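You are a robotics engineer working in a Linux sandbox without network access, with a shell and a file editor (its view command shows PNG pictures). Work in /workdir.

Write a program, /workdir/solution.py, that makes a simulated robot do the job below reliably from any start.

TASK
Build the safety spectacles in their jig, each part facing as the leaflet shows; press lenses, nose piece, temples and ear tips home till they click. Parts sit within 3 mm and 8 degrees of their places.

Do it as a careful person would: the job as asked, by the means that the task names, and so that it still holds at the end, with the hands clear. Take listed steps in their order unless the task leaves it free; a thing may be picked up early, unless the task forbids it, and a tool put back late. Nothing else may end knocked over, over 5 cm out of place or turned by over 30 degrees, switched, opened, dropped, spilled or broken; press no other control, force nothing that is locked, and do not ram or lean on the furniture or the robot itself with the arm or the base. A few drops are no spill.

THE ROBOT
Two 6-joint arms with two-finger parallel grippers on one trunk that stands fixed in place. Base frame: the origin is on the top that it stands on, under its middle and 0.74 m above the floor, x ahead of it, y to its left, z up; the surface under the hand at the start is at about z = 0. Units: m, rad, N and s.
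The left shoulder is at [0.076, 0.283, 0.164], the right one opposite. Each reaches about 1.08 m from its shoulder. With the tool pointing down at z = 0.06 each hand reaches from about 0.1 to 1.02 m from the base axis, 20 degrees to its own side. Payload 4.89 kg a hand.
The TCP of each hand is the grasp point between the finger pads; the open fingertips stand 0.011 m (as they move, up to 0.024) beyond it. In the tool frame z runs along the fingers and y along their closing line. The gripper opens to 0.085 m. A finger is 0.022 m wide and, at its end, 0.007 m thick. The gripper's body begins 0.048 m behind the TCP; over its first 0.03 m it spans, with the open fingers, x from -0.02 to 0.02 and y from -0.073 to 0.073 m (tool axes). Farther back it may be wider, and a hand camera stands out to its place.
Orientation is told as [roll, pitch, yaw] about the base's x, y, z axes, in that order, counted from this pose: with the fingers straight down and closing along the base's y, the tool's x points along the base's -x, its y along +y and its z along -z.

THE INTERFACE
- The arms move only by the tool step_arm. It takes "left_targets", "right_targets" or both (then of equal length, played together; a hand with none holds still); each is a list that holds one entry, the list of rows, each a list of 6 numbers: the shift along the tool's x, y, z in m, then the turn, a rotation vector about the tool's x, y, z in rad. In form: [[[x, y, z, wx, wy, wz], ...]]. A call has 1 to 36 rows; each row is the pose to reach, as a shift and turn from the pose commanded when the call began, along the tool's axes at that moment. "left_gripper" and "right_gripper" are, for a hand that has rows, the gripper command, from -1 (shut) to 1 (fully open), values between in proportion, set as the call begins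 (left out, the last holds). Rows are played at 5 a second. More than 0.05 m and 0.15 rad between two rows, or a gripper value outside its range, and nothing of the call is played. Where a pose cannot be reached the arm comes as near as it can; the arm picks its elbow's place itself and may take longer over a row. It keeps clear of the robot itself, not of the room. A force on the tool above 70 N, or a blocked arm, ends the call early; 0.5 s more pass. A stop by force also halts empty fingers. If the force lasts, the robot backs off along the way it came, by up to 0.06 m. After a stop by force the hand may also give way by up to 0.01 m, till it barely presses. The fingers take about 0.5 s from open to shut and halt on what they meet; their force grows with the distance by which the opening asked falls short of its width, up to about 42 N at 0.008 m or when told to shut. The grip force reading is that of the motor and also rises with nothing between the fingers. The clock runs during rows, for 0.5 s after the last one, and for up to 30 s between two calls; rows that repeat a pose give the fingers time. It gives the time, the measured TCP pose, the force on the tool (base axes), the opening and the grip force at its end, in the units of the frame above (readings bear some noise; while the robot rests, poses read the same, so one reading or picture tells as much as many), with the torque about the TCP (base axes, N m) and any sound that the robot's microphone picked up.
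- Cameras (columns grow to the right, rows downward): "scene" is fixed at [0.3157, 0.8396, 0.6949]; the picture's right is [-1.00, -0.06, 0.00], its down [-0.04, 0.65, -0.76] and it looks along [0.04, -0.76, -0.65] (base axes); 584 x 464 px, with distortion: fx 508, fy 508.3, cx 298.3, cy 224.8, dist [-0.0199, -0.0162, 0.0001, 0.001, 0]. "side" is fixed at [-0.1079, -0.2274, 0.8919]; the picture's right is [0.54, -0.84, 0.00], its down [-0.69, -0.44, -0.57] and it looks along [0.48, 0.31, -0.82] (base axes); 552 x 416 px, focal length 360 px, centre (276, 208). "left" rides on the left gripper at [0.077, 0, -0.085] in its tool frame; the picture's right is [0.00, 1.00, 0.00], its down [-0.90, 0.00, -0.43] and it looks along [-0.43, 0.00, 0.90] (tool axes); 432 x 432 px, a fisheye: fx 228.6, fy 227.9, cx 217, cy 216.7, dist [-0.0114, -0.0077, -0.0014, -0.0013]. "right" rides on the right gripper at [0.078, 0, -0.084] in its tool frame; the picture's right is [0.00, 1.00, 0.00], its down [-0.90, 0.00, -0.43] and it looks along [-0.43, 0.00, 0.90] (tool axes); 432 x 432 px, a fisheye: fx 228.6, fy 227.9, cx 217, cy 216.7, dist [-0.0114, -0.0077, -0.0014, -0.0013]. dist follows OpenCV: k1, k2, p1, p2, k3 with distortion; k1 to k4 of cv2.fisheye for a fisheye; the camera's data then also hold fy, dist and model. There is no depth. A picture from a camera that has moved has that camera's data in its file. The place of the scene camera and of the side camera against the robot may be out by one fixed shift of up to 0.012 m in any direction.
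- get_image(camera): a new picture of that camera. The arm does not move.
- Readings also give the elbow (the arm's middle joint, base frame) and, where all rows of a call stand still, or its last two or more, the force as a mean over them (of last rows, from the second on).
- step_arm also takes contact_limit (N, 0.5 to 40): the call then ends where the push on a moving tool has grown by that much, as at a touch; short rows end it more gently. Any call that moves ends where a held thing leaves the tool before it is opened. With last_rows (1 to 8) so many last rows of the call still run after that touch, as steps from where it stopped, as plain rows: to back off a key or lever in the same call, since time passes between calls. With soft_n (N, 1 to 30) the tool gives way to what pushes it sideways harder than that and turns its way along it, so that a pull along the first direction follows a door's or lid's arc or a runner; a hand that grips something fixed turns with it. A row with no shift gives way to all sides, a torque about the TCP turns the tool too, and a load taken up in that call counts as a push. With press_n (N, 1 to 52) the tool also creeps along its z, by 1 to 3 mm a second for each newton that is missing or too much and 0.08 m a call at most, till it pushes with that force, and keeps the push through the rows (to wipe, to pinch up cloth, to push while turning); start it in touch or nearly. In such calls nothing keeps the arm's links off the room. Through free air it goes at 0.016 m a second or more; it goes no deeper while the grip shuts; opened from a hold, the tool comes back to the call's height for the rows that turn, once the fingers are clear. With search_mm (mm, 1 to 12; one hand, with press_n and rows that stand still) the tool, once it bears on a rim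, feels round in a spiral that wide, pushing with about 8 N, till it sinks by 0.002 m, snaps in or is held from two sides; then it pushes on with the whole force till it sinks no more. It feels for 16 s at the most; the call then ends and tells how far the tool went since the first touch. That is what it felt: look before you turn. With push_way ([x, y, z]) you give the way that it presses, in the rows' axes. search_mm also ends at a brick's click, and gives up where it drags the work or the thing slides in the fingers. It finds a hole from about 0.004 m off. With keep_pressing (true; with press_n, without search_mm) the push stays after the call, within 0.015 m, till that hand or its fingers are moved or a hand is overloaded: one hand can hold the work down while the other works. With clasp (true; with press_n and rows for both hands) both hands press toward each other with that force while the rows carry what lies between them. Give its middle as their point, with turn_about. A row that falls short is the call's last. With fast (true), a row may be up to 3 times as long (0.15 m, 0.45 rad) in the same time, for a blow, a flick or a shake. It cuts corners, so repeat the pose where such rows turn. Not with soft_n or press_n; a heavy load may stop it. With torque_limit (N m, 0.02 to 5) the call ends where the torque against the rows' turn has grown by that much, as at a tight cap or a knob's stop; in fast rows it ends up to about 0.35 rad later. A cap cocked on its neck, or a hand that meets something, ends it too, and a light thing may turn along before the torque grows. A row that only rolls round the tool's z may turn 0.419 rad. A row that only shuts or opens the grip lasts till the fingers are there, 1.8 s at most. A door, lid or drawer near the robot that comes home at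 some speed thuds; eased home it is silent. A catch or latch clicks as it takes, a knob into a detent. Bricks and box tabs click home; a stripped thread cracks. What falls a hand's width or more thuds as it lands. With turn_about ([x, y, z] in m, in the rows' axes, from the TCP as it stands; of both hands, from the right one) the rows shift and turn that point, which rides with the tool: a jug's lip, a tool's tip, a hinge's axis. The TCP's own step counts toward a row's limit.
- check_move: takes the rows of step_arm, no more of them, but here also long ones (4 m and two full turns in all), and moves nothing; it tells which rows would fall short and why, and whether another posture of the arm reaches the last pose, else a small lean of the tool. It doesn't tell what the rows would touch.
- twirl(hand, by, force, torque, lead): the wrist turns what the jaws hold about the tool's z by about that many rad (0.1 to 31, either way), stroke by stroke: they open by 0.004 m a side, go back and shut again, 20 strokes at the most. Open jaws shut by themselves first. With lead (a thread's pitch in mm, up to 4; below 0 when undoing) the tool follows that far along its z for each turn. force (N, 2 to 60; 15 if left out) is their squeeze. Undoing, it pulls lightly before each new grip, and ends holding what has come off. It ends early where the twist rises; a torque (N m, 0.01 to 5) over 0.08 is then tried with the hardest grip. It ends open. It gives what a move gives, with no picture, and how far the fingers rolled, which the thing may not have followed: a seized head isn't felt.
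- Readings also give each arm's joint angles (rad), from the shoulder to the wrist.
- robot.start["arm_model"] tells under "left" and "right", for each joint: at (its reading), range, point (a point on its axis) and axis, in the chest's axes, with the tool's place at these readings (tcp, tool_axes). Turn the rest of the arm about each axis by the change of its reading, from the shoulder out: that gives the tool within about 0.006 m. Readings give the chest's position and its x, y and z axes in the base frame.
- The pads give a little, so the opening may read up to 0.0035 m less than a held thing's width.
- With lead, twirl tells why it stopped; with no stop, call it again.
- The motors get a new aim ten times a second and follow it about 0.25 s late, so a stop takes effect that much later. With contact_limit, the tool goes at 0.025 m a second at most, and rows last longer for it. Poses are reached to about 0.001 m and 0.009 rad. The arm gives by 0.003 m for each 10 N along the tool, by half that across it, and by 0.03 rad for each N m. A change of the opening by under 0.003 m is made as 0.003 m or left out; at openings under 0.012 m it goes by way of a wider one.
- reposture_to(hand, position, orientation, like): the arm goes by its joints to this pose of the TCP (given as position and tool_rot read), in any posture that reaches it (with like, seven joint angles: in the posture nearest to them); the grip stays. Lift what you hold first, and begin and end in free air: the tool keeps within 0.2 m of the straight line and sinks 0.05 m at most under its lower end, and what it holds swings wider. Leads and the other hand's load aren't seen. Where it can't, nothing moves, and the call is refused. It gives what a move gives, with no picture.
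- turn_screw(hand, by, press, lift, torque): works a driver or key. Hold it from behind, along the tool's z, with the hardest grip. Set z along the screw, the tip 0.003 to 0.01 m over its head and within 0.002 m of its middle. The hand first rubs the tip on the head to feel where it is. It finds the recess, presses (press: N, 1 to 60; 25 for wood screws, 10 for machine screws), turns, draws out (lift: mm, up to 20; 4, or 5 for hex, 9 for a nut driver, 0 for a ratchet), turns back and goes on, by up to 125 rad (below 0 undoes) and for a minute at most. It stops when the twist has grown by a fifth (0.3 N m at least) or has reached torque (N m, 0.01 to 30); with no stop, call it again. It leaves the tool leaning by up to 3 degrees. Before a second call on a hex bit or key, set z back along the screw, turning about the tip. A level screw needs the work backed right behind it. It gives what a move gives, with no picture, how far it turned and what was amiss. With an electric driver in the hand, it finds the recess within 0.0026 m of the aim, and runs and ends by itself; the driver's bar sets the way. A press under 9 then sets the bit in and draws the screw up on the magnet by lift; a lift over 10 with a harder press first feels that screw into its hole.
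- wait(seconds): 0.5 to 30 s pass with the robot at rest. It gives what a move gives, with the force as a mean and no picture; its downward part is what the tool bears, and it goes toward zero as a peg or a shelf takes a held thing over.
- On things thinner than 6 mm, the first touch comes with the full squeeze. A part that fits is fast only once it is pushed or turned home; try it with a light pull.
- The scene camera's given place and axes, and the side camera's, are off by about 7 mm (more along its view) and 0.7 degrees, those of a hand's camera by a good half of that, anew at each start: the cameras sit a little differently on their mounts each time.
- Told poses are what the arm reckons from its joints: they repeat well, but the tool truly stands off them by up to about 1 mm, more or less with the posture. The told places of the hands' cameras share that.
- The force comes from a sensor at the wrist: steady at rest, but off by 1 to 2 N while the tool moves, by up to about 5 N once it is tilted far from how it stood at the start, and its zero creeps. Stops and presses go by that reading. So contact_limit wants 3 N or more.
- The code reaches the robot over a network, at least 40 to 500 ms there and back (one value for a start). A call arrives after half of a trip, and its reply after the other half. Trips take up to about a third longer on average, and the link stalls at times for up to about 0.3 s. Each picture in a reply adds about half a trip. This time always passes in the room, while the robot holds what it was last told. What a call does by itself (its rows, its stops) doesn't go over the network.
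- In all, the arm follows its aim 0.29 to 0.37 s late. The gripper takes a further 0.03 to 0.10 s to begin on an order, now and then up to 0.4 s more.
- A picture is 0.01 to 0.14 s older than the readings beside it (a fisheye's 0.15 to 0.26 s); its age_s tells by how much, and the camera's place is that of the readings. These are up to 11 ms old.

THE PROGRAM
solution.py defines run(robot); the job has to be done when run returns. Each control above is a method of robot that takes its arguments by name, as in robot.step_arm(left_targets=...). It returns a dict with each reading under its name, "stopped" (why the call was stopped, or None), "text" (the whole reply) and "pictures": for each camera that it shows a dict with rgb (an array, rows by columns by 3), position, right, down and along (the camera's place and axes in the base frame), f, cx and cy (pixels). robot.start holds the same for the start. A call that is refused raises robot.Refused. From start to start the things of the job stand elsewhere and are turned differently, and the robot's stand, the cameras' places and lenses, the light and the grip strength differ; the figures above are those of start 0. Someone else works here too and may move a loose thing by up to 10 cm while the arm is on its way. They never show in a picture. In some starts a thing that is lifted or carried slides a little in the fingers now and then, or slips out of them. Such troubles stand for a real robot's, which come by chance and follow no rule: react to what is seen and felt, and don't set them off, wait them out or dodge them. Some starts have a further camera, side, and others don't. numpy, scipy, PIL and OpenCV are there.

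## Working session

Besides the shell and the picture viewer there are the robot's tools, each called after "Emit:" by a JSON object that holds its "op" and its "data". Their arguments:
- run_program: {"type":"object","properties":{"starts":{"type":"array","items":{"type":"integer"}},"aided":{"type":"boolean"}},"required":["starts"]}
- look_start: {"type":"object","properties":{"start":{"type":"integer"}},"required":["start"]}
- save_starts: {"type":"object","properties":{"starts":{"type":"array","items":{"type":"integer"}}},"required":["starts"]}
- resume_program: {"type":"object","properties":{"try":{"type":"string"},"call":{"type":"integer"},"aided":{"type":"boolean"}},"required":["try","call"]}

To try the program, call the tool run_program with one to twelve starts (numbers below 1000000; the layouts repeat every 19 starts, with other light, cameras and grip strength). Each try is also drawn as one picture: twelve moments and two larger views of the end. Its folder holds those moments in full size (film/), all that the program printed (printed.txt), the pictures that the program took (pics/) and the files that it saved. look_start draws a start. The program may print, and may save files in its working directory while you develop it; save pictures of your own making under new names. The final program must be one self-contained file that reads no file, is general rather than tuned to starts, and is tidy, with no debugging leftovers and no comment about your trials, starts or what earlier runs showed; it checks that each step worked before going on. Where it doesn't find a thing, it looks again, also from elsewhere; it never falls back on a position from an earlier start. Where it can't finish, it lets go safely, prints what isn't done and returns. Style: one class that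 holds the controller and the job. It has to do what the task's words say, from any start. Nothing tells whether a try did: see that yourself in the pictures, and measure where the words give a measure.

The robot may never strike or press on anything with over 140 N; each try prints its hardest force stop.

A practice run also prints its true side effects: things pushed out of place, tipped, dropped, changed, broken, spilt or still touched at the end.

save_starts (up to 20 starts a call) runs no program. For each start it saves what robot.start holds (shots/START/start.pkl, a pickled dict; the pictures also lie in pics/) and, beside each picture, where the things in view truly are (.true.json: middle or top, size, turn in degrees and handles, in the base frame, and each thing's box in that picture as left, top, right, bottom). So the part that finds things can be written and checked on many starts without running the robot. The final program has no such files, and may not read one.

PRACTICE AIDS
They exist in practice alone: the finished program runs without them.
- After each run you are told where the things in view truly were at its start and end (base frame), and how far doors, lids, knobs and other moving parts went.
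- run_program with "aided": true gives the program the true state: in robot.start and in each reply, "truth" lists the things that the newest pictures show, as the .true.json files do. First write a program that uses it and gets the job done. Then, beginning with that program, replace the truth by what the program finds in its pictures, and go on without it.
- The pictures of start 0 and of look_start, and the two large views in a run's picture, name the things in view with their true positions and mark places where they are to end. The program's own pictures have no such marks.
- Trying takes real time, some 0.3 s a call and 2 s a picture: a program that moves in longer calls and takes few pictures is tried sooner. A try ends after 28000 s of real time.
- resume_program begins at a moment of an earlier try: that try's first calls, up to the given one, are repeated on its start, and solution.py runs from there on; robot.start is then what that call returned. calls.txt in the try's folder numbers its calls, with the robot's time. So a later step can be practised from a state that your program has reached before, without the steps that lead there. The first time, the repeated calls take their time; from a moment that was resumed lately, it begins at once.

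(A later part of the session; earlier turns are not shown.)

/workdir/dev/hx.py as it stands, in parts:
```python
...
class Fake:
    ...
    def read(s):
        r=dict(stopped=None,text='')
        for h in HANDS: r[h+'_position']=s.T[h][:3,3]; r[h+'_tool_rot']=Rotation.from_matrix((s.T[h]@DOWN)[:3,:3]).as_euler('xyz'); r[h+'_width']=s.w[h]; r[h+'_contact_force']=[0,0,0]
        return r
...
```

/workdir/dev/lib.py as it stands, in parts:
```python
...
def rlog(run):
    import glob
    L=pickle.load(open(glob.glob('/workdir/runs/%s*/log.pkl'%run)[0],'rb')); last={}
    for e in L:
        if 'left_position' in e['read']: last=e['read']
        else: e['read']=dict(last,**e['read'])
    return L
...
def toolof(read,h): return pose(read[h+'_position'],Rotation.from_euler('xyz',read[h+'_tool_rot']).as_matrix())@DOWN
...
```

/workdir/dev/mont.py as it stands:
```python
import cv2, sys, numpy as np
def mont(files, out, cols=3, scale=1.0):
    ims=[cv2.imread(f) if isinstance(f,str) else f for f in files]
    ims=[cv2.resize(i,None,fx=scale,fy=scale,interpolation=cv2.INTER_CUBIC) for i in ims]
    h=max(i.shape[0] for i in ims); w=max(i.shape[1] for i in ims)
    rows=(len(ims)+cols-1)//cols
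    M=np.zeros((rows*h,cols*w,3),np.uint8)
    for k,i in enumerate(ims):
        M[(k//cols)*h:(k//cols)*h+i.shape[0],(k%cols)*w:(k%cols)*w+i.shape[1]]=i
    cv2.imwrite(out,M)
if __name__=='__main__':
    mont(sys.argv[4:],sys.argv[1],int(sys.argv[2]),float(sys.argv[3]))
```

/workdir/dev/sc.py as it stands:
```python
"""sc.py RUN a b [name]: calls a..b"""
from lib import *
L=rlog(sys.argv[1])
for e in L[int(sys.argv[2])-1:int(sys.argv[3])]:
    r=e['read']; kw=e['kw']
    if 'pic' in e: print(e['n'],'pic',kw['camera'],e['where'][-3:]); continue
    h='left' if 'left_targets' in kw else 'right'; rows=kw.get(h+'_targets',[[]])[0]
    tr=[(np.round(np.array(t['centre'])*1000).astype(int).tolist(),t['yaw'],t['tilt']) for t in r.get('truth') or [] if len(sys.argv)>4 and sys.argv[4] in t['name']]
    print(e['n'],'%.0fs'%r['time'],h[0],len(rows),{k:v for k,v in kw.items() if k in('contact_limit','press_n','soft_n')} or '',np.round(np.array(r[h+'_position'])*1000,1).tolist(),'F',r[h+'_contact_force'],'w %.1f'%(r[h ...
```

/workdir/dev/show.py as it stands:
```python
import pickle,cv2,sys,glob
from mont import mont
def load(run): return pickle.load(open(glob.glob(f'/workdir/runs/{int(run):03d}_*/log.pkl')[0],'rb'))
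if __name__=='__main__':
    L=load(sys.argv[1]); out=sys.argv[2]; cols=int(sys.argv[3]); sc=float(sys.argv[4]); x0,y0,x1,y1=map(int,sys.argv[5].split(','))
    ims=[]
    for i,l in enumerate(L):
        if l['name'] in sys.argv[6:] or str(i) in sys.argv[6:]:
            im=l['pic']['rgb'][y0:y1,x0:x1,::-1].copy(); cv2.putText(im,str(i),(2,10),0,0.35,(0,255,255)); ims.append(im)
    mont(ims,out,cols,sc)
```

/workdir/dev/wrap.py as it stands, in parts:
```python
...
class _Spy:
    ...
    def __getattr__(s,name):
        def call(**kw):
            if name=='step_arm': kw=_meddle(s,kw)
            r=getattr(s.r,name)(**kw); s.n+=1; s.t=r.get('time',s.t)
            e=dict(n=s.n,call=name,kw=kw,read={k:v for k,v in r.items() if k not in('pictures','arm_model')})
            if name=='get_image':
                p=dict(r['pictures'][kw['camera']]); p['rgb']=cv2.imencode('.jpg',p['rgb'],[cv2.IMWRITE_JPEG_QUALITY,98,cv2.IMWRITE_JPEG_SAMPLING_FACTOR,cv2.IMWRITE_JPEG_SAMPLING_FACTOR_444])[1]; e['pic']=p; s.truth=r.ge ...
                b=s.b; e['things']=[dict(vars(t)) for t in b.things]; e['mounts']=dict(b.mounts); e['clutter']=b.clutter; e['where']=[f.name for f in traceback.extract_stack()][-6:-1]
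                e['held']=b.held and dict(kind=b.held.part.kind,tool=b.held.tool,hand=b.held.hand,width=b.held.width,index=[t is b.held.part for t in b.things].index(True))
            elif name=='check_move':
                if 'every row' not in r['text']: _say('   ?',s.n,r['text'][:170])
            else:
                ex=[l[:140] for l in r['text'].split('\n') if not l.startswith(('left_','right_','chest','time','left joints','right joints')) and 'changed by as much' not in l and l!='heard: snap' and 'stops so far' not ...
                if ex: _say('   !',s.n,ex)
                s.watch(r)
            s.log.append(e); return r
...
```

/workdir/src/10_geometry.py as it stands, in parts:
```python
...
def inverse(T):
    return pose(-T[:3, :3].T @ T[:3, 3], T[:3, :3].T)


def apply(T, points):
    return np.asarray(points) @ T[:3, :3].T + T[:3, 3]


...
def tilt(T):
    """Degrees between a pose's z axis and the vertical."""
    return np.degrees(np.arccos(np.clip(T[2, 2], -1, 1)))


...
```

```bash
cd /workdir/dev; python sc.py 024_start5 286 297 temple | cut -c1-260; sed -i "s/if not l.startswith(('left_',/if not l.startswith(('head pan','left_',/" wrap.py; cat sv.py | head -30; ls ../runs/024_start5 ../runs/024_start5/film
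```

```text
286 pic right ['do_step', 'pick', 'look']
287 584s r 1  [145.5, -192.7, 161.2] F [0.6, -0.1, -0.1] w 17.5   [([142, -194, 66], -63.0, 0), ([206, -161, 66], -63.0, 0), ([199, -232, 15], -63.0, 0)]
288 588s r 15 {'contact_limit': 4} [145.5, -192.7, 108.3] F [0.4, 0.1, 0.1] w 17.5   [([142, -194, 66], -63.0, 0), ([206, -161, 66], -63.0, 0), ([199, -232, 15], -63.0, 0)]
289 589s r 4 {'contact_limit': 4} [145.8, -192.5, 106.2] F [0.6, -0.3, -0.1] w 17.5   [([142, -194, 66], -63.0, 0), ([206, -161, 66], -63.0, 0), ([199, -232, 15], -63.0, 0)]
290 591s r 3  [145.8, -192.2, 106.3] F [0.1, 0.9, 0.2] w 4.1   [([142, -194, 66], -64.0, 0), ([206, -161, 66], -63.0, 0), ([199, -232, 15], -63.0, 0)]
291 594s r 8  [145.5, -192.4, 140.7] F [0.6, -0.1, -0.5] w 3.5   [([142, -194, 70], -64.0, 0), ([206, -161, 66], -63.0, 0), ([199, -232, 15], -63.0, 0)]
292 594s r 9  [145.5, -192.4, 140.7] F [0.6, -0.1, -0.5] w 3.5   [([142, -194, 70], -64.0, 0), ([206, -161, 66], -63.0, 0), ([199, -232, 15], -63.0, 0)]
293 597s r 11  [212.4, 115.5, 161.4] F [-1.2, -5.4, 1.2] w 8.9   [([195, 87, 99], -86.0, 36), ([207, -159, 66], -64.0, 0), ([199, -230, 15], -64.0, 0)]
294 pic right ['insert', 'line_up', 'look']
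295 600s r 3  [215.9, 119.7, 155.1] F [3.3, -1.4, 12.1] w 4.1   [([194, 118, 84], -89.0, 19), ([207, -159, 66], -64.0, 0), ([199, -230, 15], -64.0, 0)]
296 601s r 4 {'contact_limit': 4} [216.1, 120.2, 154.4] F [1.5, -0.2, 1.9] w 3.5 stopped in row 3 (right hand): the force  [([193, 120, 84], -90.0, 21), ([207, -159, 66], -64.0, 0), ([199, -230, 15], -64.0, 0)]
297 602s r 20 {'contact_limit': 4} [216.1, 118.4, 154.2] F [0.9, 0.3, 0.5] w 3.5 stopped in row 4 (right hand): the force  [([193, 119, 84], -90.0, 21), ([207, -159, 66], -64.0, 0), ([199, -230, 15], -64.0, 0)]
"""sv.py RUN n1 n2 ... : logged pictures with the believed things drawn on"""
from lib import *
L=rlog(sys.argv[1]); ims=[]; sc=float(__import__('os').environ.get('SC',1.5))
for n in map(int,sys.argv[2:]):
    e=[x for x in L if 'pic' in x and x['n']<=n][-1]; v=logview(e)
    im=cv2.resize(np.clip(v.rgb[:,:,::-1],0,255).astype(np.uint8),None,fx=sc,fy=sc,interpolation=cv2.INTER_CUBIC)
    if not __import__('os').environ.get('RAW'):
      for c in cv2.findContours(v.open.astype(np.uint8),cv2.RETR_LIST,cv2.CHAIN_APPROX_NONE)[0]: cv2.polylines(im,[(c*sc).astype(int)],True,(200,0,200),1)
      for t in e['things']:
        if t['kind'] in('leaflet','jig'): continue
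        T=inverse(v.camera)@t['pose']
        if T[2,3]<0.03: continue
        try: i,j,s,_=outline(v,SHAPES[t['kind']],T,3)
        except Exception: continue
        C=np.concatenate(SHAPES[t['kind']])
        for p in pixels(v,apply(T,C[i]+s*(C[j]-C[i]))): cv2.circle(im,tuple(np.rint((p+.5)*sc-.5).astype(int)),0,(0,255,255),-1)
    cv2.putText(im,'%d %s %s'%(e['n'],v.hand,e['where'][-2]),(5,18),0,.55,(255,255,255),1); ims.append(im)
mont(ims,'../v/a.png',min(len(ims),3 if sc<1.3 else 2))
../runs/024_start5:
calls.txt
film
film.png
log.pkl
notes.txt
pics
printed.txt
solution.py

../runs/024_start5/film:
00_0s.png
01_40s.png
02_82s.png
03_154s.png
04_194s.png
05_278s.png
06_350s.png
07_486s.png
08_607s.png
09_837s.png
10_984s.png
11_1142s.png
```

```bash
cd /workdir/dev; python sv.py 024_start5 223 294
```

```text
(no output)
```

```bash
cd /workdir/dev; cat > sl.py <<'EOF'
"""sl.py RUN...: for each grip, how the part moves in the tool's axes"""
from lib import *
for run in sys.argv[1:]:
    L=rlog(run); print('==',run); held=None
    for e in L:
        if e['call']!='step_arm': continue
        r=e['read']; kw=e['kw']; h='left' if 'left_targets' in kw else 'right'; g=kw.get(h+'_gripper')
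        T=toolof(r,h); tr=[t for t in r.get('truth') or [] if 'centre' in t and any(k in t['name'] for k in('safety lens','nose','frame temple','shield','ear tip'))]
        if g==-1 and held is None and r[h+'_width']>.002 and tr:
            t=min(tr,key=lambda t:norm(t['centre']-T[:3,3]-.01*T[:3,2])); held=[t['name'],np.array(t['centre']),apply(inverse(T),t['centre']),t['tilt'],e['n'],T[2,3],r[h+'_contact_force'][2]]; out=[]
        elif held and g==-1:
            c=[t for t in tr if t['name']==held[0]]
            if not c: continue
            t=min(c,key=lambda t:norm(apply(inverse(T),t['centre'])-held[2])); rel=apply(inverse(T),t['centre']); d=(rel-held[2])*1000
            if norm(d)>1.6 and len(out)<3: out.append('%d(+%d) d%s t%d w%.1f Fz%.1f dz%d'%(e['n'],e['n']-held[4],np.round(d,1).tolist(),t['tilt'],r[h+'_width']*1000,r[h+'_contact_force'][2]-held[6],(T[2,3]-held[5])*1000)); held[2]=rel
            elif r[h+'_contact_force'][2]-held[6]<-3 and len(out)<1: out.append('%d HEAVY %.1f'%(e['n'],r[h+'_contact_force'][2]-held[6]))
        elif held:
            print('  ',held[4],held[0][-8:],' | '.join(out)); held=None
EOF
python sl.py 023_start7 024_start5 024_start13 024_start26 024_start0 024_start2 2>&1 | cut -c1-230
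```

```text
== 023_start7
   83 ety lens 
   137 ety lens 138(+1) d[0.5, -0.4, 27.2] t0 w0.0 Fz0.0 dz27 | 140(+3) d[200.6, -125.7, 344.7] t0 w0.0 Fz-0.6 dz372 | 143(+6) d[-148.1, -32.6, -101.0] t0 w0.0 Fz0.5 dz252
   195 ety lens 198(+3) d[-3.2, -0.0, 0.2] t3 w34.0 Fz-0.3 dz38
   246 se piece 249(+3) d[43.6, -12.5, 52.3] t179 w0.0 Fz0.0 dz58
== 024_start5
   81 ety lens 84(+3) d[-2.4, 0.4, 0.4] t3 w34.0 Fz-0.7 dz38
   127 ety lens 
   170 se piece 
   219 e temple 220 HEAVY -5.2 | 227(+8) d[0.5, 1.3, -0.8] t0 w4.1 Fz-4.8 dz28
   290 e temple 291(+1) d[-0.6, 0.3, 30.4] t0 w3.5 Fz-0.7 dz34 | 293(+3) d[13.5, -27.3, -7.5] t36 w8.9 Fz1.0 dz55 | 295(+5) d[5.4, 23.8, 7.7] t19 w4.1 Fz11.9 dz48
   400 e temple 
   448 e temple 
   495 e shield 
   529 e shield 
== 024_start13
   87 ety lens 
   129 ety lens 132(+3) d[2.1, 0.4, 1.0] t2 w34.0 Fz-0.9 dz40
   167 se piece 183(+16) d[1.4, 0.1, -3.2] t4 w14.0 Fz30.1 dz25
   223 e temple 224 HEAVY -4.8
   292 e temple 293(+1) d[-0.1, -0.2, 25.2] t0 w3.5 Fz-0.1 dz35 | 295(+3) d[11.3, -25.3, -6.6] t35 w11.5 Fz2.6 dz56 | 297(+5) d[7.6, 23.7, 8.5] t22 w4.0 Fz4.5 dz45
   396 e temple 
   442 e temple 
   506 e shield 
   576 e shield 
   621 ear tip 
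   659 ear tip 
== 024_start26
   83 ety lens 
   127 ety lens 
   172 se piece 185(+13) d[1.2, 0.4, -1.1] t3 w14.0 Fz23.6 dz28 | 187(+15) d[1.4, 0.1, -0.9] t1 w13.6 Fz32.0 dz26
   216 e temple 217 HEAVY -4.9
   287 e temple 
   331 e temple 
   404 e shield 408(+4) d[0.6, 1.3, 0.9] t0 w2.3 Fz0.1 dz177
   522 e shield 
   570 ear tip 
   606 ear tip 
== 024_start0
   81 ety lens 
   119 ety lens 
   158 se piece 169(+11) d[1.7, 0.5, -1.8] t5 w13.6 Fz25.7 dz27 | 170(+12) d[0.7, -0.1, -1.7] t5 w13.1 Fz28.0 dz25
   198 e temple 199 HEAVY -3.3
   240 e temple 
   281 e shield 
   343 e shield 
   388 ear tip 
   425 ear tip 
== 024_start2
   83 ety lens 
   127 ety lens 
   172 se piece 185(+13) d[1.2, 0.4, -1.1] t3 w14.0 Fz23.6 dz28 | 187(+15) d[1.4, 0.1, -0.9] t1 w13.6 Fz32.0 dz26
   216 e temple 217 HEAVY -4.9
   287 e temple 
   331 e temple 
   404 e shield 408(+4) d[0.6, 1.3, 0.9] t0 w2.3 Fz0.1 dz177
   522 e shield 
   570 ear tip 
   606 ear tip 
```

```bash
cd /workdir/dev; python - <<'EOF'
import re
s=open('lib.py').read()
s=s.replace("L=pickle.load(open(glob.glob('/workdir/runs/%s*/log.pkl'%run)[0],'rb'))","L=pickle.load(open((glob.glob('/workdir/runs/%s/log.pkl'%run) or glob.glob('/workdir/runs/%s*/log.pkl'%run))[0],'rb'))")
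open('lib.py','w').write(s)
EOF
cat > tp.py <<'EOF'
"""tp.py RUN...: temple and tip picks off the holder"""
from lib import *
for run in sys.argv[1:]:
    try: L=[e for e in rlog(run) if e['call']=='step_arm']
    except Exception: continue
    for a,e,n in zip(L,L[1:],L[2:]):
        r=e['read']; kw=e['kw']; h='left' if 'left_targets' in kw else 'right'
        if kw.get(h+'_gripper')==-1 and a['kw'].get(h+'_gripper',-1)>-1 and r[h+'_width']>.002 and r.get('truth'):
            T=toolof(r,h)
            def near(x,name):
                c=[t for t in x['read']['truth'] if 'centre' in t and any(k in t['name'] for k in name)]
                return min(c,key=lambda t:norm(t['centre']-T[:3,3]-.01*T[:3,2])) if c else None
            t0,t1=near(a,('safety lens','nose','frame temple','shield','ear tip')),near(n,('holder',))
            if not t0 or not('temple' in t0['name'] or 'tip' in t0['name']): continue
            R=T[:3,:3]; dF=(np.array(r[h+'_contact_force'])-a['read'][h+'_contact_force'])@R; dM=(np.array(r[h+'_torque'])-a['read'][h+'_torque'])@R
            yaw=(np.degrees(np.arctan2(T[1,1],T[0,1]))-t0['yaw']+90)%180-90
            print(run,e['n'],t0['name'][-6:],'lean %d'%(180-tilt(T)),'yaw %.1f'%yaw,'part',np.round(apply(inverse(T),t0['centre'])*1000,1)[:2],'dF',np.round(dF,1),'dM',np.round(dM,3),'-> Fz %.1f'%(n['read'][h+'_contact_force'][2]-a['read'][h+'_contact_force'][2]),'holder z',t1 and t1['centre'][2])
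EOF
python tp.py $(ls ../runs | grep -E '^02[1-4]') 2>&1 | cut -c1-200
```

```text
023_start1 231 temple lean 0 yaw 0.6 part [-0.3  0.5] dF [-0.1  0.1  0.1] dM [-0.01  0.01 -0.  ] -> Fz -1.0 holder z 0.015
023_start1 270 temple lean 0 yaw -0.8 part [0.5 0.5] dF [ 0.   0.  -0.2] dM [-0.    0.01  0.01] -> Fz -0.5 holder z 0.015
023_start2 224 temple lean 0 yaw -3.8 part [1.6 0.8] dF [-0.6  2.  -0.5] dM [-0.13   0.012 -0.01 ] -> Fz -0.1 holder z 0.015
023_start2 264 temple lean 0 yaw -2.2 part [3.1 0.1] dF [-0.4  2.1 -0.3] dM [-0.24   0.071  0.001] -> Fz -0.3 holder z 0.015
023_start3 230 temple lean 0 yaw 0.4 part [4.3 0.4] dF [-0.1 -0.6 -0.3] dM [0.05  0.012 0.02 ] -> Fz -0.8 holder z 0.015
023_start3 270 temple lean 0 yaw -0.6 part [3.7 0.7] dF [-0.2  0.2 -0.5] dM [-0.101  0.038 -0.   ] -> Fz 0.1 holder z 0.015
024_start0 198 temple lean 0 yaw 1.8 part [2.2 0.3] dF [ 0.   0.4 -2.5] dM [-0.097  0.055  0.01 ] -> Fz -0.8 holder z 0.015
024_start0 240 temple lean 0 yaw -0.3 part [3.4 0.8] dF [0.3 0.5 0.1] dM [-0.068 -0.038 -0.01 ] -> Fz -1.2 holder z 0.015
024_start0 388 ar tip lean 0 yaw -0.2 part [7.  0.2] dF [-0.2  1.8  0.2] dM [ 0.063 -0.003  0.   ] -> Fz -0.6 holder z 0.015
024_start0 425 ar tip lean 0 yaw 1.9 part [7.6 0.8] dF [ 0.1 -0.3 -0.4] dM [-0.032  0.     0.   ] -> Fz -0.8 holder z 0.015
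024_start10 201 temple lean 0 yaw -0.4 part [3.8 0.2] dF [-0.4  0.1 -0.3] dM [0.012 0.08  0.001] -> Fz -0.5 holder z 0.015
024_start10 245 temple lean 0 yaw -1.0 part [2.2 0.2] dF [-0.1 -0.2 -0. ] dM [ 0.002  0.04  -0.01 ] -> Fz -1.2 holder z 0.015
024_start10 442 ar tip lean 0 yaw -0.5 part [7.7 0.8] dF [-0.7  0.2  0.3] dM [ 0.022  0.089 -0.01 ] -> Fz -0.9 holder z 0.015
024_start10 478 ar tip lean 0 yaw -0.4 part [ 7.  -0.3] dF [-0.2 -0.1 -0.3] dM [-0.029  0.021  0.01 ] -> Fz -0.9 holder z 0.015
024_start12 227 temple lean 0 yaw -1.1 part [ 0.6 -0.8] dF [ 0.  -0.5 -0.2] dM [ 0.066 -0.038  0.   ] -> Fz -0.9 holder z 0.015
024_start12 269 temple lean 0 yaw -1.9 part [ 1.4 -0.1] dF [-0.2  0.4 -0.3] dM [-0.071 -0.    -0.01 ] -> Fz -0.8 holder z 0.015
024_start13 223 temple lean 0 yaw -3.2 part [ 2.8 -0.8] dF [-0.1 -0.8 -0.2] dM [ 0.036 -0.002 -0.03 ] -> Fz -4.6 holder z 0.045
024_start13 292 temple lean 0 yaw -1.9 part [ 1.9 -0.3] dF [-1.1  0.4 -0.3] dM [ 0.193  0.127 -0.008] -> Fz 0.2 holder z 0.015
024_start13 396 temple lean 13 yaw 0.8 part [20.7 -1.3] dF [ 0.5 -0.3  0.1] dM [-0.027 -0.054 -0.008] -> Fz -1.4 holder z 0.015
024_start13 442 temple lean 0 yaw 1.8 part [ 1.1 -0.5] dF [ 0.6 -1.1 -0.3] dM [ 0.068 -0.06   0.01 ] -> Fz -0.3 holder z 0.015
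024_start13 621 ar tip lean 0 yaw -0.5 part [ 6.6 -0.9] dF [-0.6 -0.4 -0.5] dM [0.105 0.071 0.011] -> Fz -0.5 holder z 0.015
024_start13 659 ar tip lean 0 yaw -0.2 part [ 5.7 -0.7] dF [-0.4 -0.5  0.1] dM [0.038 0.084 0.   ] -> Fz -0.9 holder z 0.015
024_start2 201 temple lean 0 yaw -4.4 part [1.8 1.2] dF [-1.   2.6  0. ] dM [-0.068  0.062 -0.07 ] -> Fz -0.1 holder z 0.015
024_start2 242 temple lean 0 yaw -0.8 part [2.6 0.3] dF [-0.2  2.8 -0.1] dM [-0.07  -0.011 -0.02 ] -> Fz -0.7 holder z 0.015
024_start2 389 ar tip lean 0 yaw 0.0 part [6.  1.8] dF [ 0.6  1.1 -0.2] dM [ 0.003 -0.09  -0.   ] -> Fz -0.8 holder z 0.015
024_start2 425 ar tip lean 0 yaw -0.3 part [6.  1.7] dF [-0.5  0.2  0.1] dM [-0.041  0.029  0.   ] -> Fz -0.7 holder z 0.015
024_start26 216 temple lean 0 yaw 6.1 part [3.2 0.2] dF [ 0.5 -0.3  0.1] dM [0.102 0.016 0.101] -> Fz -5.0 holder z 0.044
024_start26 287 temple lean 0 yaw -0.0 part [ 3.7 -0.5] dF [-0.1 -0.4 -0.1] dM [ 0.037 -0.025  0.   ] -> Fz -0.7 holder z 0.015
024_start26 331 temple lean 0 yaw -0.5 part [ 3.5 -0.6] dF [-0.  -0.3 -0.4] dM [ 0.072  0.009 -0.   ] -> Fz -0.4 holder z 0.015
024_start26 570 ar tip lean 0 yaw -1.5 part [ 6.  -0.9] dF [ 0.3 -0.8 -0. ] dM [0.041 0.003 0.   ] -> Fz -1.0 holder z 0.015
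024_start26 606 ar tip lean 0 yaw -0.3 part [ 7.2 -0.1] dF [-0.1  0.1  0.3] dM [0.067 0.041 0.02 ] -> Fz -0.4 holder z 0.015
024_start4 304 temple lean 0 yaw 2.0 part [1.3 0. ] dF [-0.1 -0.7  0.1] dM [ 0.085  0.007 -0.02 ] -> Fz -1.4 holder z 0.015
024_start4 348 temple lean 0 yaw 2.9 part [1.9 0.2] dF [-0.3  0.5  0.2] dM [0.032 0.071 0.02 ] -> Fz -0.8 holder z 0.015
024_start5 219 temple lean 0 yaw -3.2 part [2.9 0.2] dF [-0.2  0.1 -0.1] dM [-0.086  0.034 -0.01 ] -> Fz -5.1 holder z 0.045
024_start5 290 temple lean 0 yaw -1.4 part [4.2 0.1] dF [-0.1  1.3 -0.3] dM [-0.063 -0.053 -0.01 ] -> Fz -0.4 holder z 0.015
024_start5 400 temple lean 13 yaw -0.1 part [20.1  0.6] dF [-0.1 -0.6 -0.7] dM [-0.065  0.014  0.005] -> Fz 0.2 holder z 0.015
024_start5 448 temple lean 0 yaw 0.7 part [4.  0.1] dF [-0.1  0.6  0.2] dM [ 0.009  0.004 -0.   ] -> Fz -1.1 holder z 0.015
024_start6 209 temple lean 0 yaw -1.5 part [ 2.5 -1.1] dF [-0.1 -0.6 -2.7] dM [ 0.15  0.08 -0.  ] -> Fz -0.4 holder z 0.015
024_start6 249 temple lean 0 yaw 0.1 part [ 2.7 -1.8] dF [-0.2 -2.6 -0.2] dM [ 0.214 -0.012  0.011] -> Fz -0.6 holder z 0.015
024_start8 193 temple lean 0 yaw 2.2 part [3.5 0.8] dF [-0.5  0.5 -0.1] dM [-0.142  0.044  0.01 ] -> Fz -0.8 holder z 0.015
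024_start8 238 temple lean 0 yaw 0.1 part [ 2.2 -0.2] dF [-0.1  0.1 -0.3] dM [-0.    0.01 -0.  ] -> Fz -1.7 holder z 0.015
```

```bash
cd /workdir; cat > dev/nt.sh <<'EOF'
#!/bin/bash
# nt.sh RUN [from] [to]: short notes
awk -v a=${2:-0} -v b=${3:-99999} '{n=($1 ~ /^[0-9]+$/)?$1:$2; if(n+0>=a && n+0<=b) print}' /workdir/runs/$1/notes.txt | grep -v -E "\['head pan[^']*'\]| there | calib | slid | grip | frame sup 0.[3-9]| temple sup" | cut -c1-${W:-170}
EOF
chmod +x dev/nt.sh; dev/nt.sh 024_start0 150 200; cd dev; python sc.py 024_start0 160 185 nose | cut -c1-200; cat ../runs/024_start0/printed.txt
```

```text
 150 plan nose piece left lean 15/0 w 12.4 open 26 cost -1.1 score 0.94  err [0.2, -1.0, 0.1] y0 t0 
  163 held sup 0.85 n 93 moved [-0.1, -0.9, -0.1, -0.4, 0.4, 0.9] err [0.1, -0.6, -0.4] y0 t-1 
  166 peck u 0.0 v 0.0 height 3.9 
   SLID 169 nose piece [1.4, 0.4, -1.8] y0 t-4 w 13.6
  171 press push 35.4 sunk -4.1 snap
   ! 172 ['heard: pop']
   SLID 172 nose piece [1.2, -0.4, -1.7] y0 t-2 w 13.1
 190 plan temple left lean 0/0 w 3.9 open 18 cost -1.4 score 0.85  err [-0.2, -0.7, -0.0] y1 t0 
160 312s l 24  [217.8, 95.7, 69.5] F [0.7, 1.9, -0.5] w 14.1   [([222, 96, 41], 90.0, 15)]
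161 317s l 20  [295.6, 140.2, 93.0] F [0.7, 1.3, -0.7] w 14.1   [([284, 146, 68], -122.0, 3)]
162 319s l 6  [311.6, 149.3, 92.9] F [-0.2, 1.7, -0.3] w 14.1   [([300, 149, 67], -90.0, 1)]
163 pic left ['insert', 'line_up', 'look']
164 321s l 3  [312.7, 150.3, 79.6] F [0.9, 1.7, -0.5] w 14.1   [([301, 150, 54], -90.0, 1)]
165 323s l 4 {'contact_limit': 4} [312.4, 150.4, 68.3] F [0.3, 1.8, -0.3] w 14.1   [([301, 150, 43], -90.0, 1)]
166 325s l 17 {'contact_limit': 4} [312.6, 150.6, 63.4] F [0.8, 1.7, 0.3] w 14.1 stopped in row 7 (left hand): the force   [([301, 150, 38], -90.0, 1)]
167 327s l 4  [313.0, 150.5, 62.9] F [-0.7, 3.7, 12.5] w 13.6   [([301, 150, 37], -90.0, 3)]
168 328s l 3  [313.3, 150.1, 62.8] F [-2.7, 4.7, 19.2] w 13.6   [([301, 150, 37], -90.0, 4)]
169 330s l 3  [314.0, 150.1, 61.6] F [-1.2, 4.9, 26.0] w 13.6   [([301, 150, 37], -90.0, 5)]
170 331s l 3  [314.7, 150.2, 59.9] F [-0.7, 6.2, 28.3] w 13.1   [([301, 150, 37], -90.0, 5)]
171 333s l 3  [314.4, 150.3, 59.3] F [-2.0, 7.2, 35.7] w 13.1  SNAP [([301, 150, 36], -90.0, 4)]
172 334s l 2  [314.0, 150.5, 60.0] F [1.8, 1.3, 12.0] w 13.1   [([300, 150, 37], -90.0, 3)]
173 335s l 2  [314.0, 150.4, 60.2] F [2.5, 1.7, 5.2] w 13.1   [([300, 150, 37], -90.0, 3)]
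174 337s l 2  [313.9, 150.4, 60.4] F [3.1, 1.8, 2.8] w 13.1   [([300, 150, 37], -90.0, 3)]
175 338s l 3  [312.8, 150.2, 59.8] F [0.5, 1.5, 1.2] w 19.5   [([300, 151, 37], -90.0, 0)]
176 341s l 7  [312.4, 150.7, 104.4] F [0.3, 1.5, -1.0] w 19.5   [([300, 151, 37], -90.0, 0)]
177 344s l 3  [312.4, 150.7, 104.3] F [0.2, 1.9, -0.7] w 85.1   [([300, 151, 37], -90.0, 0)]
178 344s l 10  [312.4, 150.7, 104.3] F [0.2, 1.9, -0.7] w 85.1   [([300, 151, 37], -90.0, 0)]
179 347s l 12  [364.6, -71.0, 149.4] F [0.7, 1.6, 0.3] w 85.1   [([300, 151, 37], -90.0, 0)]
180 pic left ['examine', 'look_round', 'look']
181 347s l 17  [364.6, -71.0, 149.4] F [0.7, 1.6, 0.3] w 85.1   [([300, 151, 37], -90.0, 0)]
182 353s l 19  [381.3, -41.5, 149.4] F [0.4, 1.2, -1.8] w 85.1   [([300, 151, 37], -90.0, 0)]
183 pic left ['examine', 'look_round', 'look']
184 353s l 32  [381.3, -41.5, 149.4] F [0.4, 1.2, -1.8] w 85.1   [([300, 151, 37], -90.0, 0)]
185 358s l 20  [387.3, -64.4, 149.4] F [-0.4, 2.2, 0.1] w 85.1   [([300, 151, 37], -90.0, 0)]
the spectacles are built
END built 9 calls 439 sim 840 real 982 cpu 122 slid169 slid172 moved292 moved355
```

```bash
cd /workdir; for s in 4 6; do echo == $s; W=260 dev/nt.sh 024_start$s 60 | grep -v -E "peck|held|press|frame sup"; done
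```

```text
== 4
65 stock lens 0.82 [-1.4, -0.2, -1.8] y0 t4 | lens 0.80 [-0.6, -0.1, -1.7] y0 t1 | ear  0.88 [-1.1, -1.1, -0.3] y1 t0 | ear  0.87 [-1.3, -1.4, -0.5] y1 t0 | nose 0.45 [-1.4, 1.0, 0.7] y94 t73 | temp 0.72 [-1.0, -0.6, 0.5] y1 t0 | temp 0.70 [-1.1, -1.8, 0.4] y1
 81 plan lens right lean 0/0 w 33.7 open 48 cost -0.9 score 0.98  err [0.0, -2.0, -0.3] y180 t0 
 142 plan lens right lean 0/0 w 33.7 open 48 cost -0.9 score 1.00  err [0.3, -1.5, -0.3] y0 t0 
   ! 163 ['stopped in row 4 (right hand): the force on the tool passed its limit at 70 N (the readings are from after the stop); the commanded pose is ']
  164 trouble #### the lens did not click 
199 stock lens 0.88 [-1.5, 0.1, -3.1] y1 t5 | ear  0.91 [-1.4, -1.5, -0.6] y0 t0 | ear  0.90 [-1.7, -1.1, -0.6] y0 t0 | nose 0.46 [-1.0, 1.8, 3.0] y76 t75 | temp 0.74 [-1.5, -0.4, 0.5] y0 t0 | temp 0.69 [-1.3, -2.2, 0.5] y0 t0 | side 0.63 [-2.7, -0.8, -2.1] y-
 215 plan lens left lean 0/0 w 33.7 open 48 cost -0.9 score 0.82  err [-1.4, 0.4, -0.8] y-179 t0 
 255 plan nose piece left lean 15/0 w 12.4 open 26 cost -1.1 score 0.89  err [-1.4, -0.7, 0.2] y0 t0 
 296 plan temple left lean 0/0 w 3.9 open 18 cost -1.4 score 0.90  err [-1.2, -0.4, -0.6] y3 t0 
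 340 plan temple right lean 0/0 w 3.9 open 18 cost -1.4 score 0.81  err [-0.5, -1.1, -0.0] y3 t0 
 404 plan side shield left lean 29/29 w 9.1 open 16 cost 0.9 score 0.79  err [-1.5, 0.5, -0.2] y-1 t0 
  423 slide height 0.9 
  436 shield sup 1.00 n 0 moved [0.1, 0.3, 0.5, 1.5, -0.0, 6.3] err [-0.6, -0.3, 0.0] y0 t0 
   MOVED 446 sealed screw box by 31 to [601, 618, 105]
  453 trouble #### the side shield is not where it was seen 
484 stock ear  0.85 [-2.0, -1.9, -0.6] y0 t0 | ear  0.84 [-0.8, -1.4, -0.7] y0 t0 | side 0.48 [-1.5, -9.6, 11.4] y164 t-4 clutter 28
  518 trouble #### the side shield is not where it was seen 
== 6
60 stock lens 0.83 [0.2, 1.4, -1.0] y-179 t3 | lens 0.80 [0.4, 1.8, -0.8] y1 t2 | ear  0.95 [-1.4, 1.5, -0.3] y0 t0 | ear  0.90 [-1.1, 1.6, -0.2] y0 t0 | nose 0.52 [-0.6, -1.0, 1.7] y68 t77 | temp 0.67 [-1.0, 1.3, 0.6] y0 t0 | temp 0.64 [-0.8, 1.4, 0.4] y0 t0 
 78 plan lens right lean 0/0 w 33.7 open 48 cost -0.9 score 0.97  err [-1.4, 0.7, -0.4] y1 t0 
   ! 100 ['stopped in row 3 (right hand): the force on the tool passed its limit at 70 N (the readings are from after the stop); the commanded pose is ']
 118 plan lens left lean 0/0 w 33.7 open 48 cost -0.9 score 0.94  err [0.7, 0.8, -0.1] y-180 t0 
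   SLID 128 lens [2.7, 0.2, -0.6] y-179 t-3 w 34.0
 163 plan nose piece left lean 15/0 w 12.4 open 26 cost -1.2 score 0.91  err [0.2, 0.5, 0.5] y0 t0 
 201 plan temple right lean 0/0 w 3.9 open 18 cost -1.4 score 0.93  err [-1.2, 1.7, -0.4] y-1 t0 
 241 plan temple right lean 0/0 w 3.9 open 18 cost -1.4 score 0.88  err [-1.0, 1.6, -0.4] y1 t0 
 285 plan side shield left lean 14/14 w 36.6 open 51 cost 0.1 score 0.72 VIA TABLE err [-0.5, 0.7, -0.1] y1 t0 
   SLID 295 side shield [0.8, -1.1, 2.3] y-3 t-15 w 32.4
   MOVED 298 side shield by 7 to [424, 60, 17]
 313 plan side shield left lean 0/0 w 9.1 open 23 cost -0.8 score 0.79  err [0.3, 0.5, -0.1] y0 t0 
  330 slide height 38.2 
   MOVED 331 side shield by 38 to [297, 117, 51]
  343 shield sup 1.00 n 0 moved [0.1, -0.4, 0.8, 1.3, 1.7, -24.7] err [0.4, 0.9, 0.2] y0 t0 
388 stock ear  0.93 [-1.0, 1.6, -0.4] y1 t0 | ear  0.91 [-0.9, 1.0, -0.5] y0 t0 | side 0.69 [-2.9, -0.1, 1.0] y107 t4 clutter 18
430 stock ear  0.90 [-1.2, 1.5, -0.4] y1 t0 | ear  0.84 [-1.1, 1.1, -0.4] y1 t0 | side 0.75 [-1.6, 1.0, 0.8] y-2 t0 clutter 18
```

```bash
cd /workdir/dev; python sc.py 024_start4 150 166 "safety lens" | cut -c1-220; python - <<'EOF'
from lib import *
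L=rlog('024_start4')
for n in (163,): print(L[n-1]['read']['text']); print(L[n-1]['kw'])
L=rlog('024_start6')
for n in (100,): print([l for l in L[n-1]['read']['text'].split('\n') if not l.startswith(('left_','right_','chest'))])
EOF
python sc.py 024_start6 94 104 "safety lens" | cut -c1-220;  python sc.py 024_start4 440 448 "screw box" | cut -c1-220
```

```text
150 327s r 3  [252.1, 287.5, 49.1] F [-0.5, -1.0, 4.0] w 33.7   [([200, 133, 31], -89.0, 0), ([252, 289, 25], -94.0, 0)]
151 329s r 8  [251.8, 287.1, 83.5] F [-0.4, -0.1, 0.1] w 33.7   [([200, 133, 31], -89.0, 0), ([252, 289, 59], -94.0, 0)]
152 329s r 7  [251.8, 287.1, 83.5] F [-0.4, -0.1, 0.1] w 33.7   [([200, 133, 31], -89.0, 0), ([252, 289, 59], -94.0, 0)]
153 332s r 9  [198.5, 65.1, 87.8] F [-0.2, 0.1, -0.1] w 33.7   [([200, 133, 31], -89.0, 0), ([198, 67, 63], -90.0, 0)]
154 pic right ['insert', 'line_up', 'look']
155 334s r 2  [200.3, 64.8, 78.1] F [0.4, -0.1, 0.2] w 33.7   [([200, 133, 31], -89.0, 0), ([200, 69, 54], -90.0, 6)]
156 336s r 4 {'contact_limit': 4} [200.5, 64.9, 67.3] F [0.2, 0.2, 0.8] w 33.7   [([200, 133, 31], -89.0, 0), ([200, 69, 43], -90.0, 6)]
157 339s r 17 {'contact_limit': 4} [200.6, 65.3, 58.9] F [-0.3, 0.5, 0.9] w 33.7 stopped in row 12 (right hand): the forc  [([200, 133, 31], -89.0, 0), ([200, 70, 35], -90.0, 6)]
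158 341s r 3  [200.6, 65.2, 58.9] F [0.1, 0.3, 0.1] w 41.3   [([200, 133, 31], -89.0, 0), ([200, 69, 34], -90.0, 4)]
159 342s r 4  [200.5, 65.0, 73.5] F [-0.2, 0.3, -0.1] w 41.3   [([200, 133, 31], -89.0, 0), ([200, 69, 34], -90.0, 4)]
160 344s r 3  [200.5, 65.0, 73.4] F [-0.5, 0.3, -0.1] w 0.0   [([200, 133, 31], -89.0, 0), ([200, 69, 34], -90.0, 4)]
161 346s r 3  [199.8, 63.9, 70.2] F [-0.6, 0.6, 0.4] w 0.0   [([200, 133, 31], -89.0, 0), ([200, 69, 34], -90.0, 4)]
162 349s r 17 {'contact_limit': 4} [199.8, 63.8, 61.1] F [-0.5, 0.6, 0.9] w 0.0 stopped in row 13 (right hand): the forc  [([200, 133, 31], -89.0, 0), ([200, 69, 34], -89.0, 4)]
163 351s r 4  [199.7, 63.7, 60.6] F [-0.6, -0.4, 2.9] w 0.0 stopped in row 4 (right hand): the force  [([200, 133, 31], -90.0, 0), ([200, 67, 33], -91.0, 0)]
164 353s r 6  [199.7, 63.3, 100.2] F [-1.1, 0.8, -0.3] w 0.0   [([200, 133, 31], -90.0, 0), ([200, 67, 33], -91.0, 0)]
165 353s l 11  [299.5, 100.1, 550.6] F [-0.5, -0.2, 0.0] w 85.1   [([200, 133, 31], -90.0, 0), ([200, 67, 33], -91.0, 0)]
166 357s l 13  [470.3, 399.7, 420.8] F [-0.2, -0.3, -0.4] w 85.1   [([200, 133, 31], -90.0, 0), ([200, 67, 33], -91.0, 0)]
time: 350.9
left_position: [0.2995, 0.1002, 0.5506]
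left_tool_rot: [0.002, 0.0, -0.003]
left_contact_force: [-0.3, -0.3, -0.1]
left_torque: [0.03, -0.05, -0.02]
left_width: 0.0851
left_grasp_force: 0.0
left_joint angles: [0.586, -0.131, 0.0, 1.145, 1.012, 1.571, 0.583]
left_elbow: [0.01, 0.445, 0.5849]
right_position: [0.1997, 0.0637, 0.0606]
right_tool_rot: [-0.004, 0.098, -1.576]
right_contact_force: [-0.6, -0.4, 2.9]
right_torque: [-0.02, -0.02, -0.04]
right_width: 0.0
right_grasp_force: 53.9
right_joint angles: [0.991, 0.222, 0.0, 2.164, 2.466, 1.515, 2.571]
right_elbow: [0.1048, -0.3381, 0.579]
right joints allow a turn about the tool's z of: [0.349, -5.585]
chest position: [-0.0, -0.0, 0.1641]
chest axes: [[1.0, 0.0, 0.0], [0.0, 1.0, 0.0], [0.0, 0.0, 1.0]]
stops so far: 1, the hardest at 70 N
stopped in row 4 (right hand): the force on the tool passed its limit at 70 N (the readings are from after the stop); the commanded pose is now the measured one
{'right_targets': [[[-0.0001663890277447122, 6.633343412915105e-06, 0.0016583270087588628, 0.0, 0.0, 0.0], [-0.0003327780554894244, 1.326668682583021e-05, 0.0033166540175177256, 0.0, 0.0, 0.0], [-0.0004991670832341505, 1.990003023871756e-05, 0.0049749810262765815, 0.0, 0.0, 0.0], [-0.0004991670832341505, 1.990003023871756e-05, 0.0049749810262765815, 0.0, 0.0, 0.0]]], 'right_gripper': -1.0}
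['time: 236.1', "right joints allow a turn about the tool's z of: [0.524, -5.411]", 'heard: snap', 'stops so far: 1, the hardest at 70 N', 'stopped in row 3 (right hand): the force on the tool passed its limit at 70 N (the readings are from after the stop); the commanded pose is now the measured one']
94 224s r 4  [299.6, 84.2, 70.7] F [-0.1, 0.4, 0.0] w 40.4   [([300, 83, 33], -90.0, 0), ([272, 216, 25], -86.0, 0)]
95 226s r 3  [299.5, 84.2, 70.6] F [-0.7, 0.5, 0.0] w 0.0   [([300, 83, 33], -90.0, 0), ([272, 216, 25], -86.0, 0)]
96 227s r 3  [298.6, 83.5, 70.6] F [-0.4, 0.8, 0.1] w 0.0   [([300, 83, 33], -90.0, 0), ([272, 216, 25], -86.0, 0)]
97 231s r 17 {'contact_limit': 4} [298.7, 83.7, 59.9] F [-0.1, 0.6, 0.6] w 0.0 stopped in row 14 (right hand): the forc  [([300, 83, 33], -90.0, 0), ([272, 216, 25], -86.0, 0)]
98 233s r 4  [299.0, 83.8, 59.7] F [-1.9, -2.7, 12.6] w 0.0   [([300, 83, 32], -90.0, 0), ([272, 216, 25], -86.0, 0)]
99 234s r 3  [299.1, 84.0, 59.6] F [-3.7, -4.5, 19.9] w 0.0   [([300, 83, 32], -90.0, 0), ([272, 216, 25], -86.0, 0)]
100 236s r 3  [299.3, 84.5, 58.8] F [-0.6, 0.1, 1.1] w 0.0 stopped in row 3 (right hand): the force SNAP [([301, 83, 31], -90.0, 0), ([272, 216, 25], -86.0, 0)]
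101 238s r 6  [299.3, 84.4, 98.4] F [-0.7, 0.0, -0.3] w 0.0   [([301, 83, 31], -90.0, 0), ([272, 216, 25], -86.0, 0)]
102 238s r 19  [299.3, 84.4, 98.4] F [-0.7, 0.0, -0.3] w 0.0   [([301, 83, 31], -90.0, 0), ([272, 216, 25], -86.0, 0)]
103 244s r 20  [469.9, -400.3, 419.5] F [0.0, 0.2, 0.0] w 0.0   [([301, 83, 31], -90.0, 0), ([272, 216, 25], -86.0, 0)]
104 246s r 1  [469.9, -400.1, 419.4] F [-0.6, 0.2, -0.1] w 0.0   [([301, 83, 31], -90.0, 0), ([272, 216, 25], -86.0, 0)]
440 877s l 32  [481.5, 618.6, 115.8] F [-0.3, -0.7, -0.5] w 85.1   [([570, 624, 105], -86.0, 0), ([570, 630, 35], -93.0, 0)]
441 883s l 20  [469.8, 618.4, 205.4] F [0.1, -0.7, -1.0] w 85.1   [([570, 624, 105], -86.0, 0), ([570, 630, 35], -93.0, 0)]
442 886s l 14  [465.3, 618.5, 65.0] F [-0.5, -1.1, 0.1] w 85.1   [([570, 630, 35], -93.0, 0), ([570, 624, 105], -86.0, 0)]
443 pic left ['examine', 'look_round', 'look']
444 886s l 36  [465.3, 618.5, 65.0] F [-0.5, -1.1, 0.1] w 85.1   [([570, 630, 35], -93.0, 0), ([570, 624, 105], -86.0, 0)]
445 892s l 20  [481.2, 631.2, 156.1] F [-0.2, -1.0, -0.5] w 85.1   [([570, 624, 105], -86.0, 0), ([570, 630, 35], -93.0, 0)]
446 896s l 18  [494.3, 641.5, 115.7] F [-1.3, -1.1, -0.2] w 85.1   [([601, 618, 105], -96.0, 0), ([571, 630, 35], -93.0, 0)]
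447 pic left ['examine', 'look_round', 'look']
448 896s l 4  [494.3, 641.5, 115.7] F [-1.3, -1.1, -0.2] w 85.1   [([601, 618, 105], -96.0, 0), ([571, 630, 35], -93.0, 0)]
```

```bash
cd /workdir/dev; cat truth.py | head -30; python sv.py 024_start4 439 443 447 450; python - <<'EOF'
from lib import *
import json
for s in (4,):
    L=rlog('024_start%d'%s); T={}
    for e in L[:60]:
        for t in e['read'].get('truth') or []:
            if 'centre' in t: T[(t['name'],tuple(t['centre']))]=t
    for t in T.values(): print({k:v for k,v in t.items() if k!='box'})
    e=L[442]; print([(np.round(T[:3,3]*1000).tolist(),np.round(h*1000).tolist()) for T,h in e['clutter']])
EOF
```

```text
import json,glob
def truth(i):
    T={}
    for f in glob.glob(f'/workdir/shots/{i}/pics/*.true.json'):
        for t in json.load(open(f))['things']:
            T[(t['name'],tuple(t.get('centre',t.get('top',()))))]=t
    return [T[k] for k in sorted(T)]
if __name__=='__main__':
  seen=set()
  ab={'ear tip':'tip','leaflet':'leaf','nose piece':'nose','safety frame temple':'tem','safety lens':'lens','side shield':'sh','temple holder':'hold','lens rest':'rest','safety frame front':'front'}
  for i in range(20):
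    s=[]
    for t in truth(i):
        if t['name'] not in ab or 'size' not in t:
            if t['name'] not in seen: print('   NEW',t); seen.add(t['name'])
            continue
        if ab[t['name']] in('tip','tem','lens'): continue
        s.append(f"{ab[t['name']]}({t['centre'][0]*1000:.0f},{t['centre'][1]*1000:.0f},{t['centre'][2]*1000:.0f}|{t['yaw']:.0f})")
    print(i,' '.join(s))
{'name': 'side shield', 'centre': [0.174, 0.228, 0.005], 'size': [0.009, 0.038, 0.035], 'yaw': 139.0, 'tilt': 90, 'foot_top_z': [0.0, 0.009]}
{'name': 'side shield', 'centre': [0.266, -0.138, 0.017], 'size': [0.009, 0.038, 0.035], 'yaw': 1.0, 'tilt': 0, 'foot_top_z': [0.0, 0.035]}
{'name': 'nose piece', 'centre': [0.42, 0.379, 0.006], 'size': [0.02, 0.028, 0.016], 'yaw': 163.0, 'tilt': 15, 'foot_top_z': [-0.005, 0.018]}
{'name': 'safety lens', 'centre': [0.259, 0.379, 0.025], 'size': [0.049, 0.034, 0.008], 'yaw': -94.0, 'tilt': 0, 'foot_top_z': [0.021, 0.029]}
{'name': 'safety frame temple', 'centre': [0.131, -0.114, 0.066], 'size': [0.005, 0.011, 0.122], 'yaw': -67.0, 'tilt': 0, 'foot_top_z': [0.006, 0.127]}
{'name': 'ear tip', 'centre': [0.173, -0.227, 0.034], 'size': [0.009, 0.025, 0.043], 'yaw': -67.0, 'tilt': 0, 'foot_top_z': [0.012, 0.055]}
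{'name': 'safety lens', 'centre': [0.252, 0.289, 0.025], 'size': [0.049, 0.034, 0.008], 'yaw': -94.0, 'tilt': 0, 'foot_top_z': [0.021, 0.029]}
{'name': 'safety frame temple', 'centre': [0.197, -0.086, 0.066], 'size': [0.005, 0.011, 0.122], 'yaw': -67.0, 'tilt': 0, 'foot_top_z': [0.006, 0.127]}
{'name': 'ear tip', 'centre': [0.239, -0.199, 0.034], 'size': [0.009, 0.025, 0.043], 'yaw': -67.0, 'tilt': 0, 'foot_top_z': [0.012, 0.055]}
{'name': 'leaflet', 'centre': [0.532, 0.065, 0.133], 'size': [0.42, 0.193, 0.265], 'yaw': -96.0, 'tilt': 0, 'foot_top_z': [0.0, 0.265]}
{'name': 'sealed screw box', 'centre': [0.57, 0.624, 0.105], 'size': [0.17, 0.12, 0.07], 'yaw': -86.0, 'tilt': 0, 'foot_top_z': [0.07, 0.14]}
{'name': 'safety frame bench lamp switch', 'centre': [0.637, 0.753, 0.341], 'handles': [[0.635, 0.753, 0.353]], 'moves': 'turns', 'axis': [0.0, 1.0, 0.0], 'pivot': [0.64, 0.753, 0.34], 'now': 20.0, 'shut_open': [0.0, 20.0]}
{'name': 'sealed screw box', 'centre': [0.57, 0.63, 0.035], 'size': [0.17, 0.12, 0.07], 'yaw': -93.0, 'tilt': 0, 'foot_top_z': [0.0, 0.07]}
{'name': 'safety frame front', 'centre': [0.2, 0.1, 0.03], 'size': [0.143, 0.041, 0.008], 'yaw': -90.0, 'tilt': 0, 'foot_top_z': [0.026, 0.034]}
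{'name': 'steel test ball', 'centre': [0.194, 0.492, 0.012], 'size': [0.016, 0.016, 0.016], 'yaw': -75.0, 'tilt': 0, 'foot_top_z': [0.004, 0.02]}
{'name': 'lens rest', 'centre': [0.226, 0.336, 0.011], 'size': [0.17, 0.14, 0.021], 'yaw': -94.0, 'tilt': 0, 'foot_top_z': [0.0, 0.021]}
{'name': 'temple holder', 'centre': [0.185, -0.156, 0.015], 'size': [0.17, 0.14, 0.03], 'yaw': -67.0, 'tilt': 0, 'foot_top_z': [0.0, 0.03]}
{'name': 'sealed poly bag box', 'centre': [0.58, -0.42, 0.035], 'size': [0.17, 0.12, 0.07], 'yaw': -93.0, 'tilt': 0, 'foot_top_z': [0.0, 0.07]}
{'name': 'odds tin', 'centre': [0.194, 0.492, 0.009], 'size': [0.052, 0.052, 0.018], 'yaw': -75.0, 'tilt': 0, 'foot_top_z': [0.0, 0.018]}
[([172.0, 224.0, 22.0], [20.0, 20.0, 22.0]), ([178.0, 482.0, 16.0], [14.0, 14.0, 16.0]), ([178.0, 506.0, 16.0], [14.0, 14.0, 16.0]), ([202.0, 482.0, 28.0], [14.0, 14.0, 28.0]), ([202.0, 506.0, 16.0], [14.0, 14.0, 16.0]), ([544.0, -526.0, 22.0], [8.0, 14.0, 22.0]), ([532.0, -496.0, 58.0], [20.0, 20.0, 58.0]), ([532.0, -460.0, 70.0], [20.0, 20.0, 70.0]), ([532.0, -424.0, 70.0], [20.0, 20.0, 70.0]), ([538.0, -394.0, 58.0], [14.0, 14.0, 58.0]), ([532.0, 554.0, 76.0], [20.0, 14.0, 76.0]), ([532.0, 584.0, 70.0], [20.0, 20.0, 70.0]), ([544.0, 620.0, 46.0], [8.0, 20.0, 46.0]), ([562.0, -526.0, 28.0], [14.0, 14.0, 28.0]), ([562.0, -496.0, 40.0], [14.0, 20.0, 40.0]), ([562.0, -460.0, 40.0], [14.0, 20.0, 40.0]), ([562.0, -424.0, 40.0], [14.0, 20.0, 40.0]), ([568.0, 554.0, 22.0], [20.0, 14.0, 22.0]), ([568.0, 584.0, 58.0], [20.0, 20.0, 58.0]), ([568.0, 620.0, 46.0], [20.0, 20.0, 46.0]), ([568.0, 650.0, 34.0], [20.0, 14.0, 34.0]), ([592.0, 590.0, 16.0], [8.0, 14.0, 16.0]), ([592.0, 620.0, 52.0], [8.0, 20.0, 52.0]), ([604.0, 650.0, 46.0], [20.0, 14.0, 46.0]), ([640.0, 590.0, 46.0], [20.0, 14.0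, 46.0]), ([640.0, 620.0, 40.0], [20.0, 20.0, 40.0]), ([646.0, 650.0, 34.0], [14.0, 14.0, 34.0]), ([878.0, 0.0, 165.0], [255.0, 900.0, 165.0])]
```

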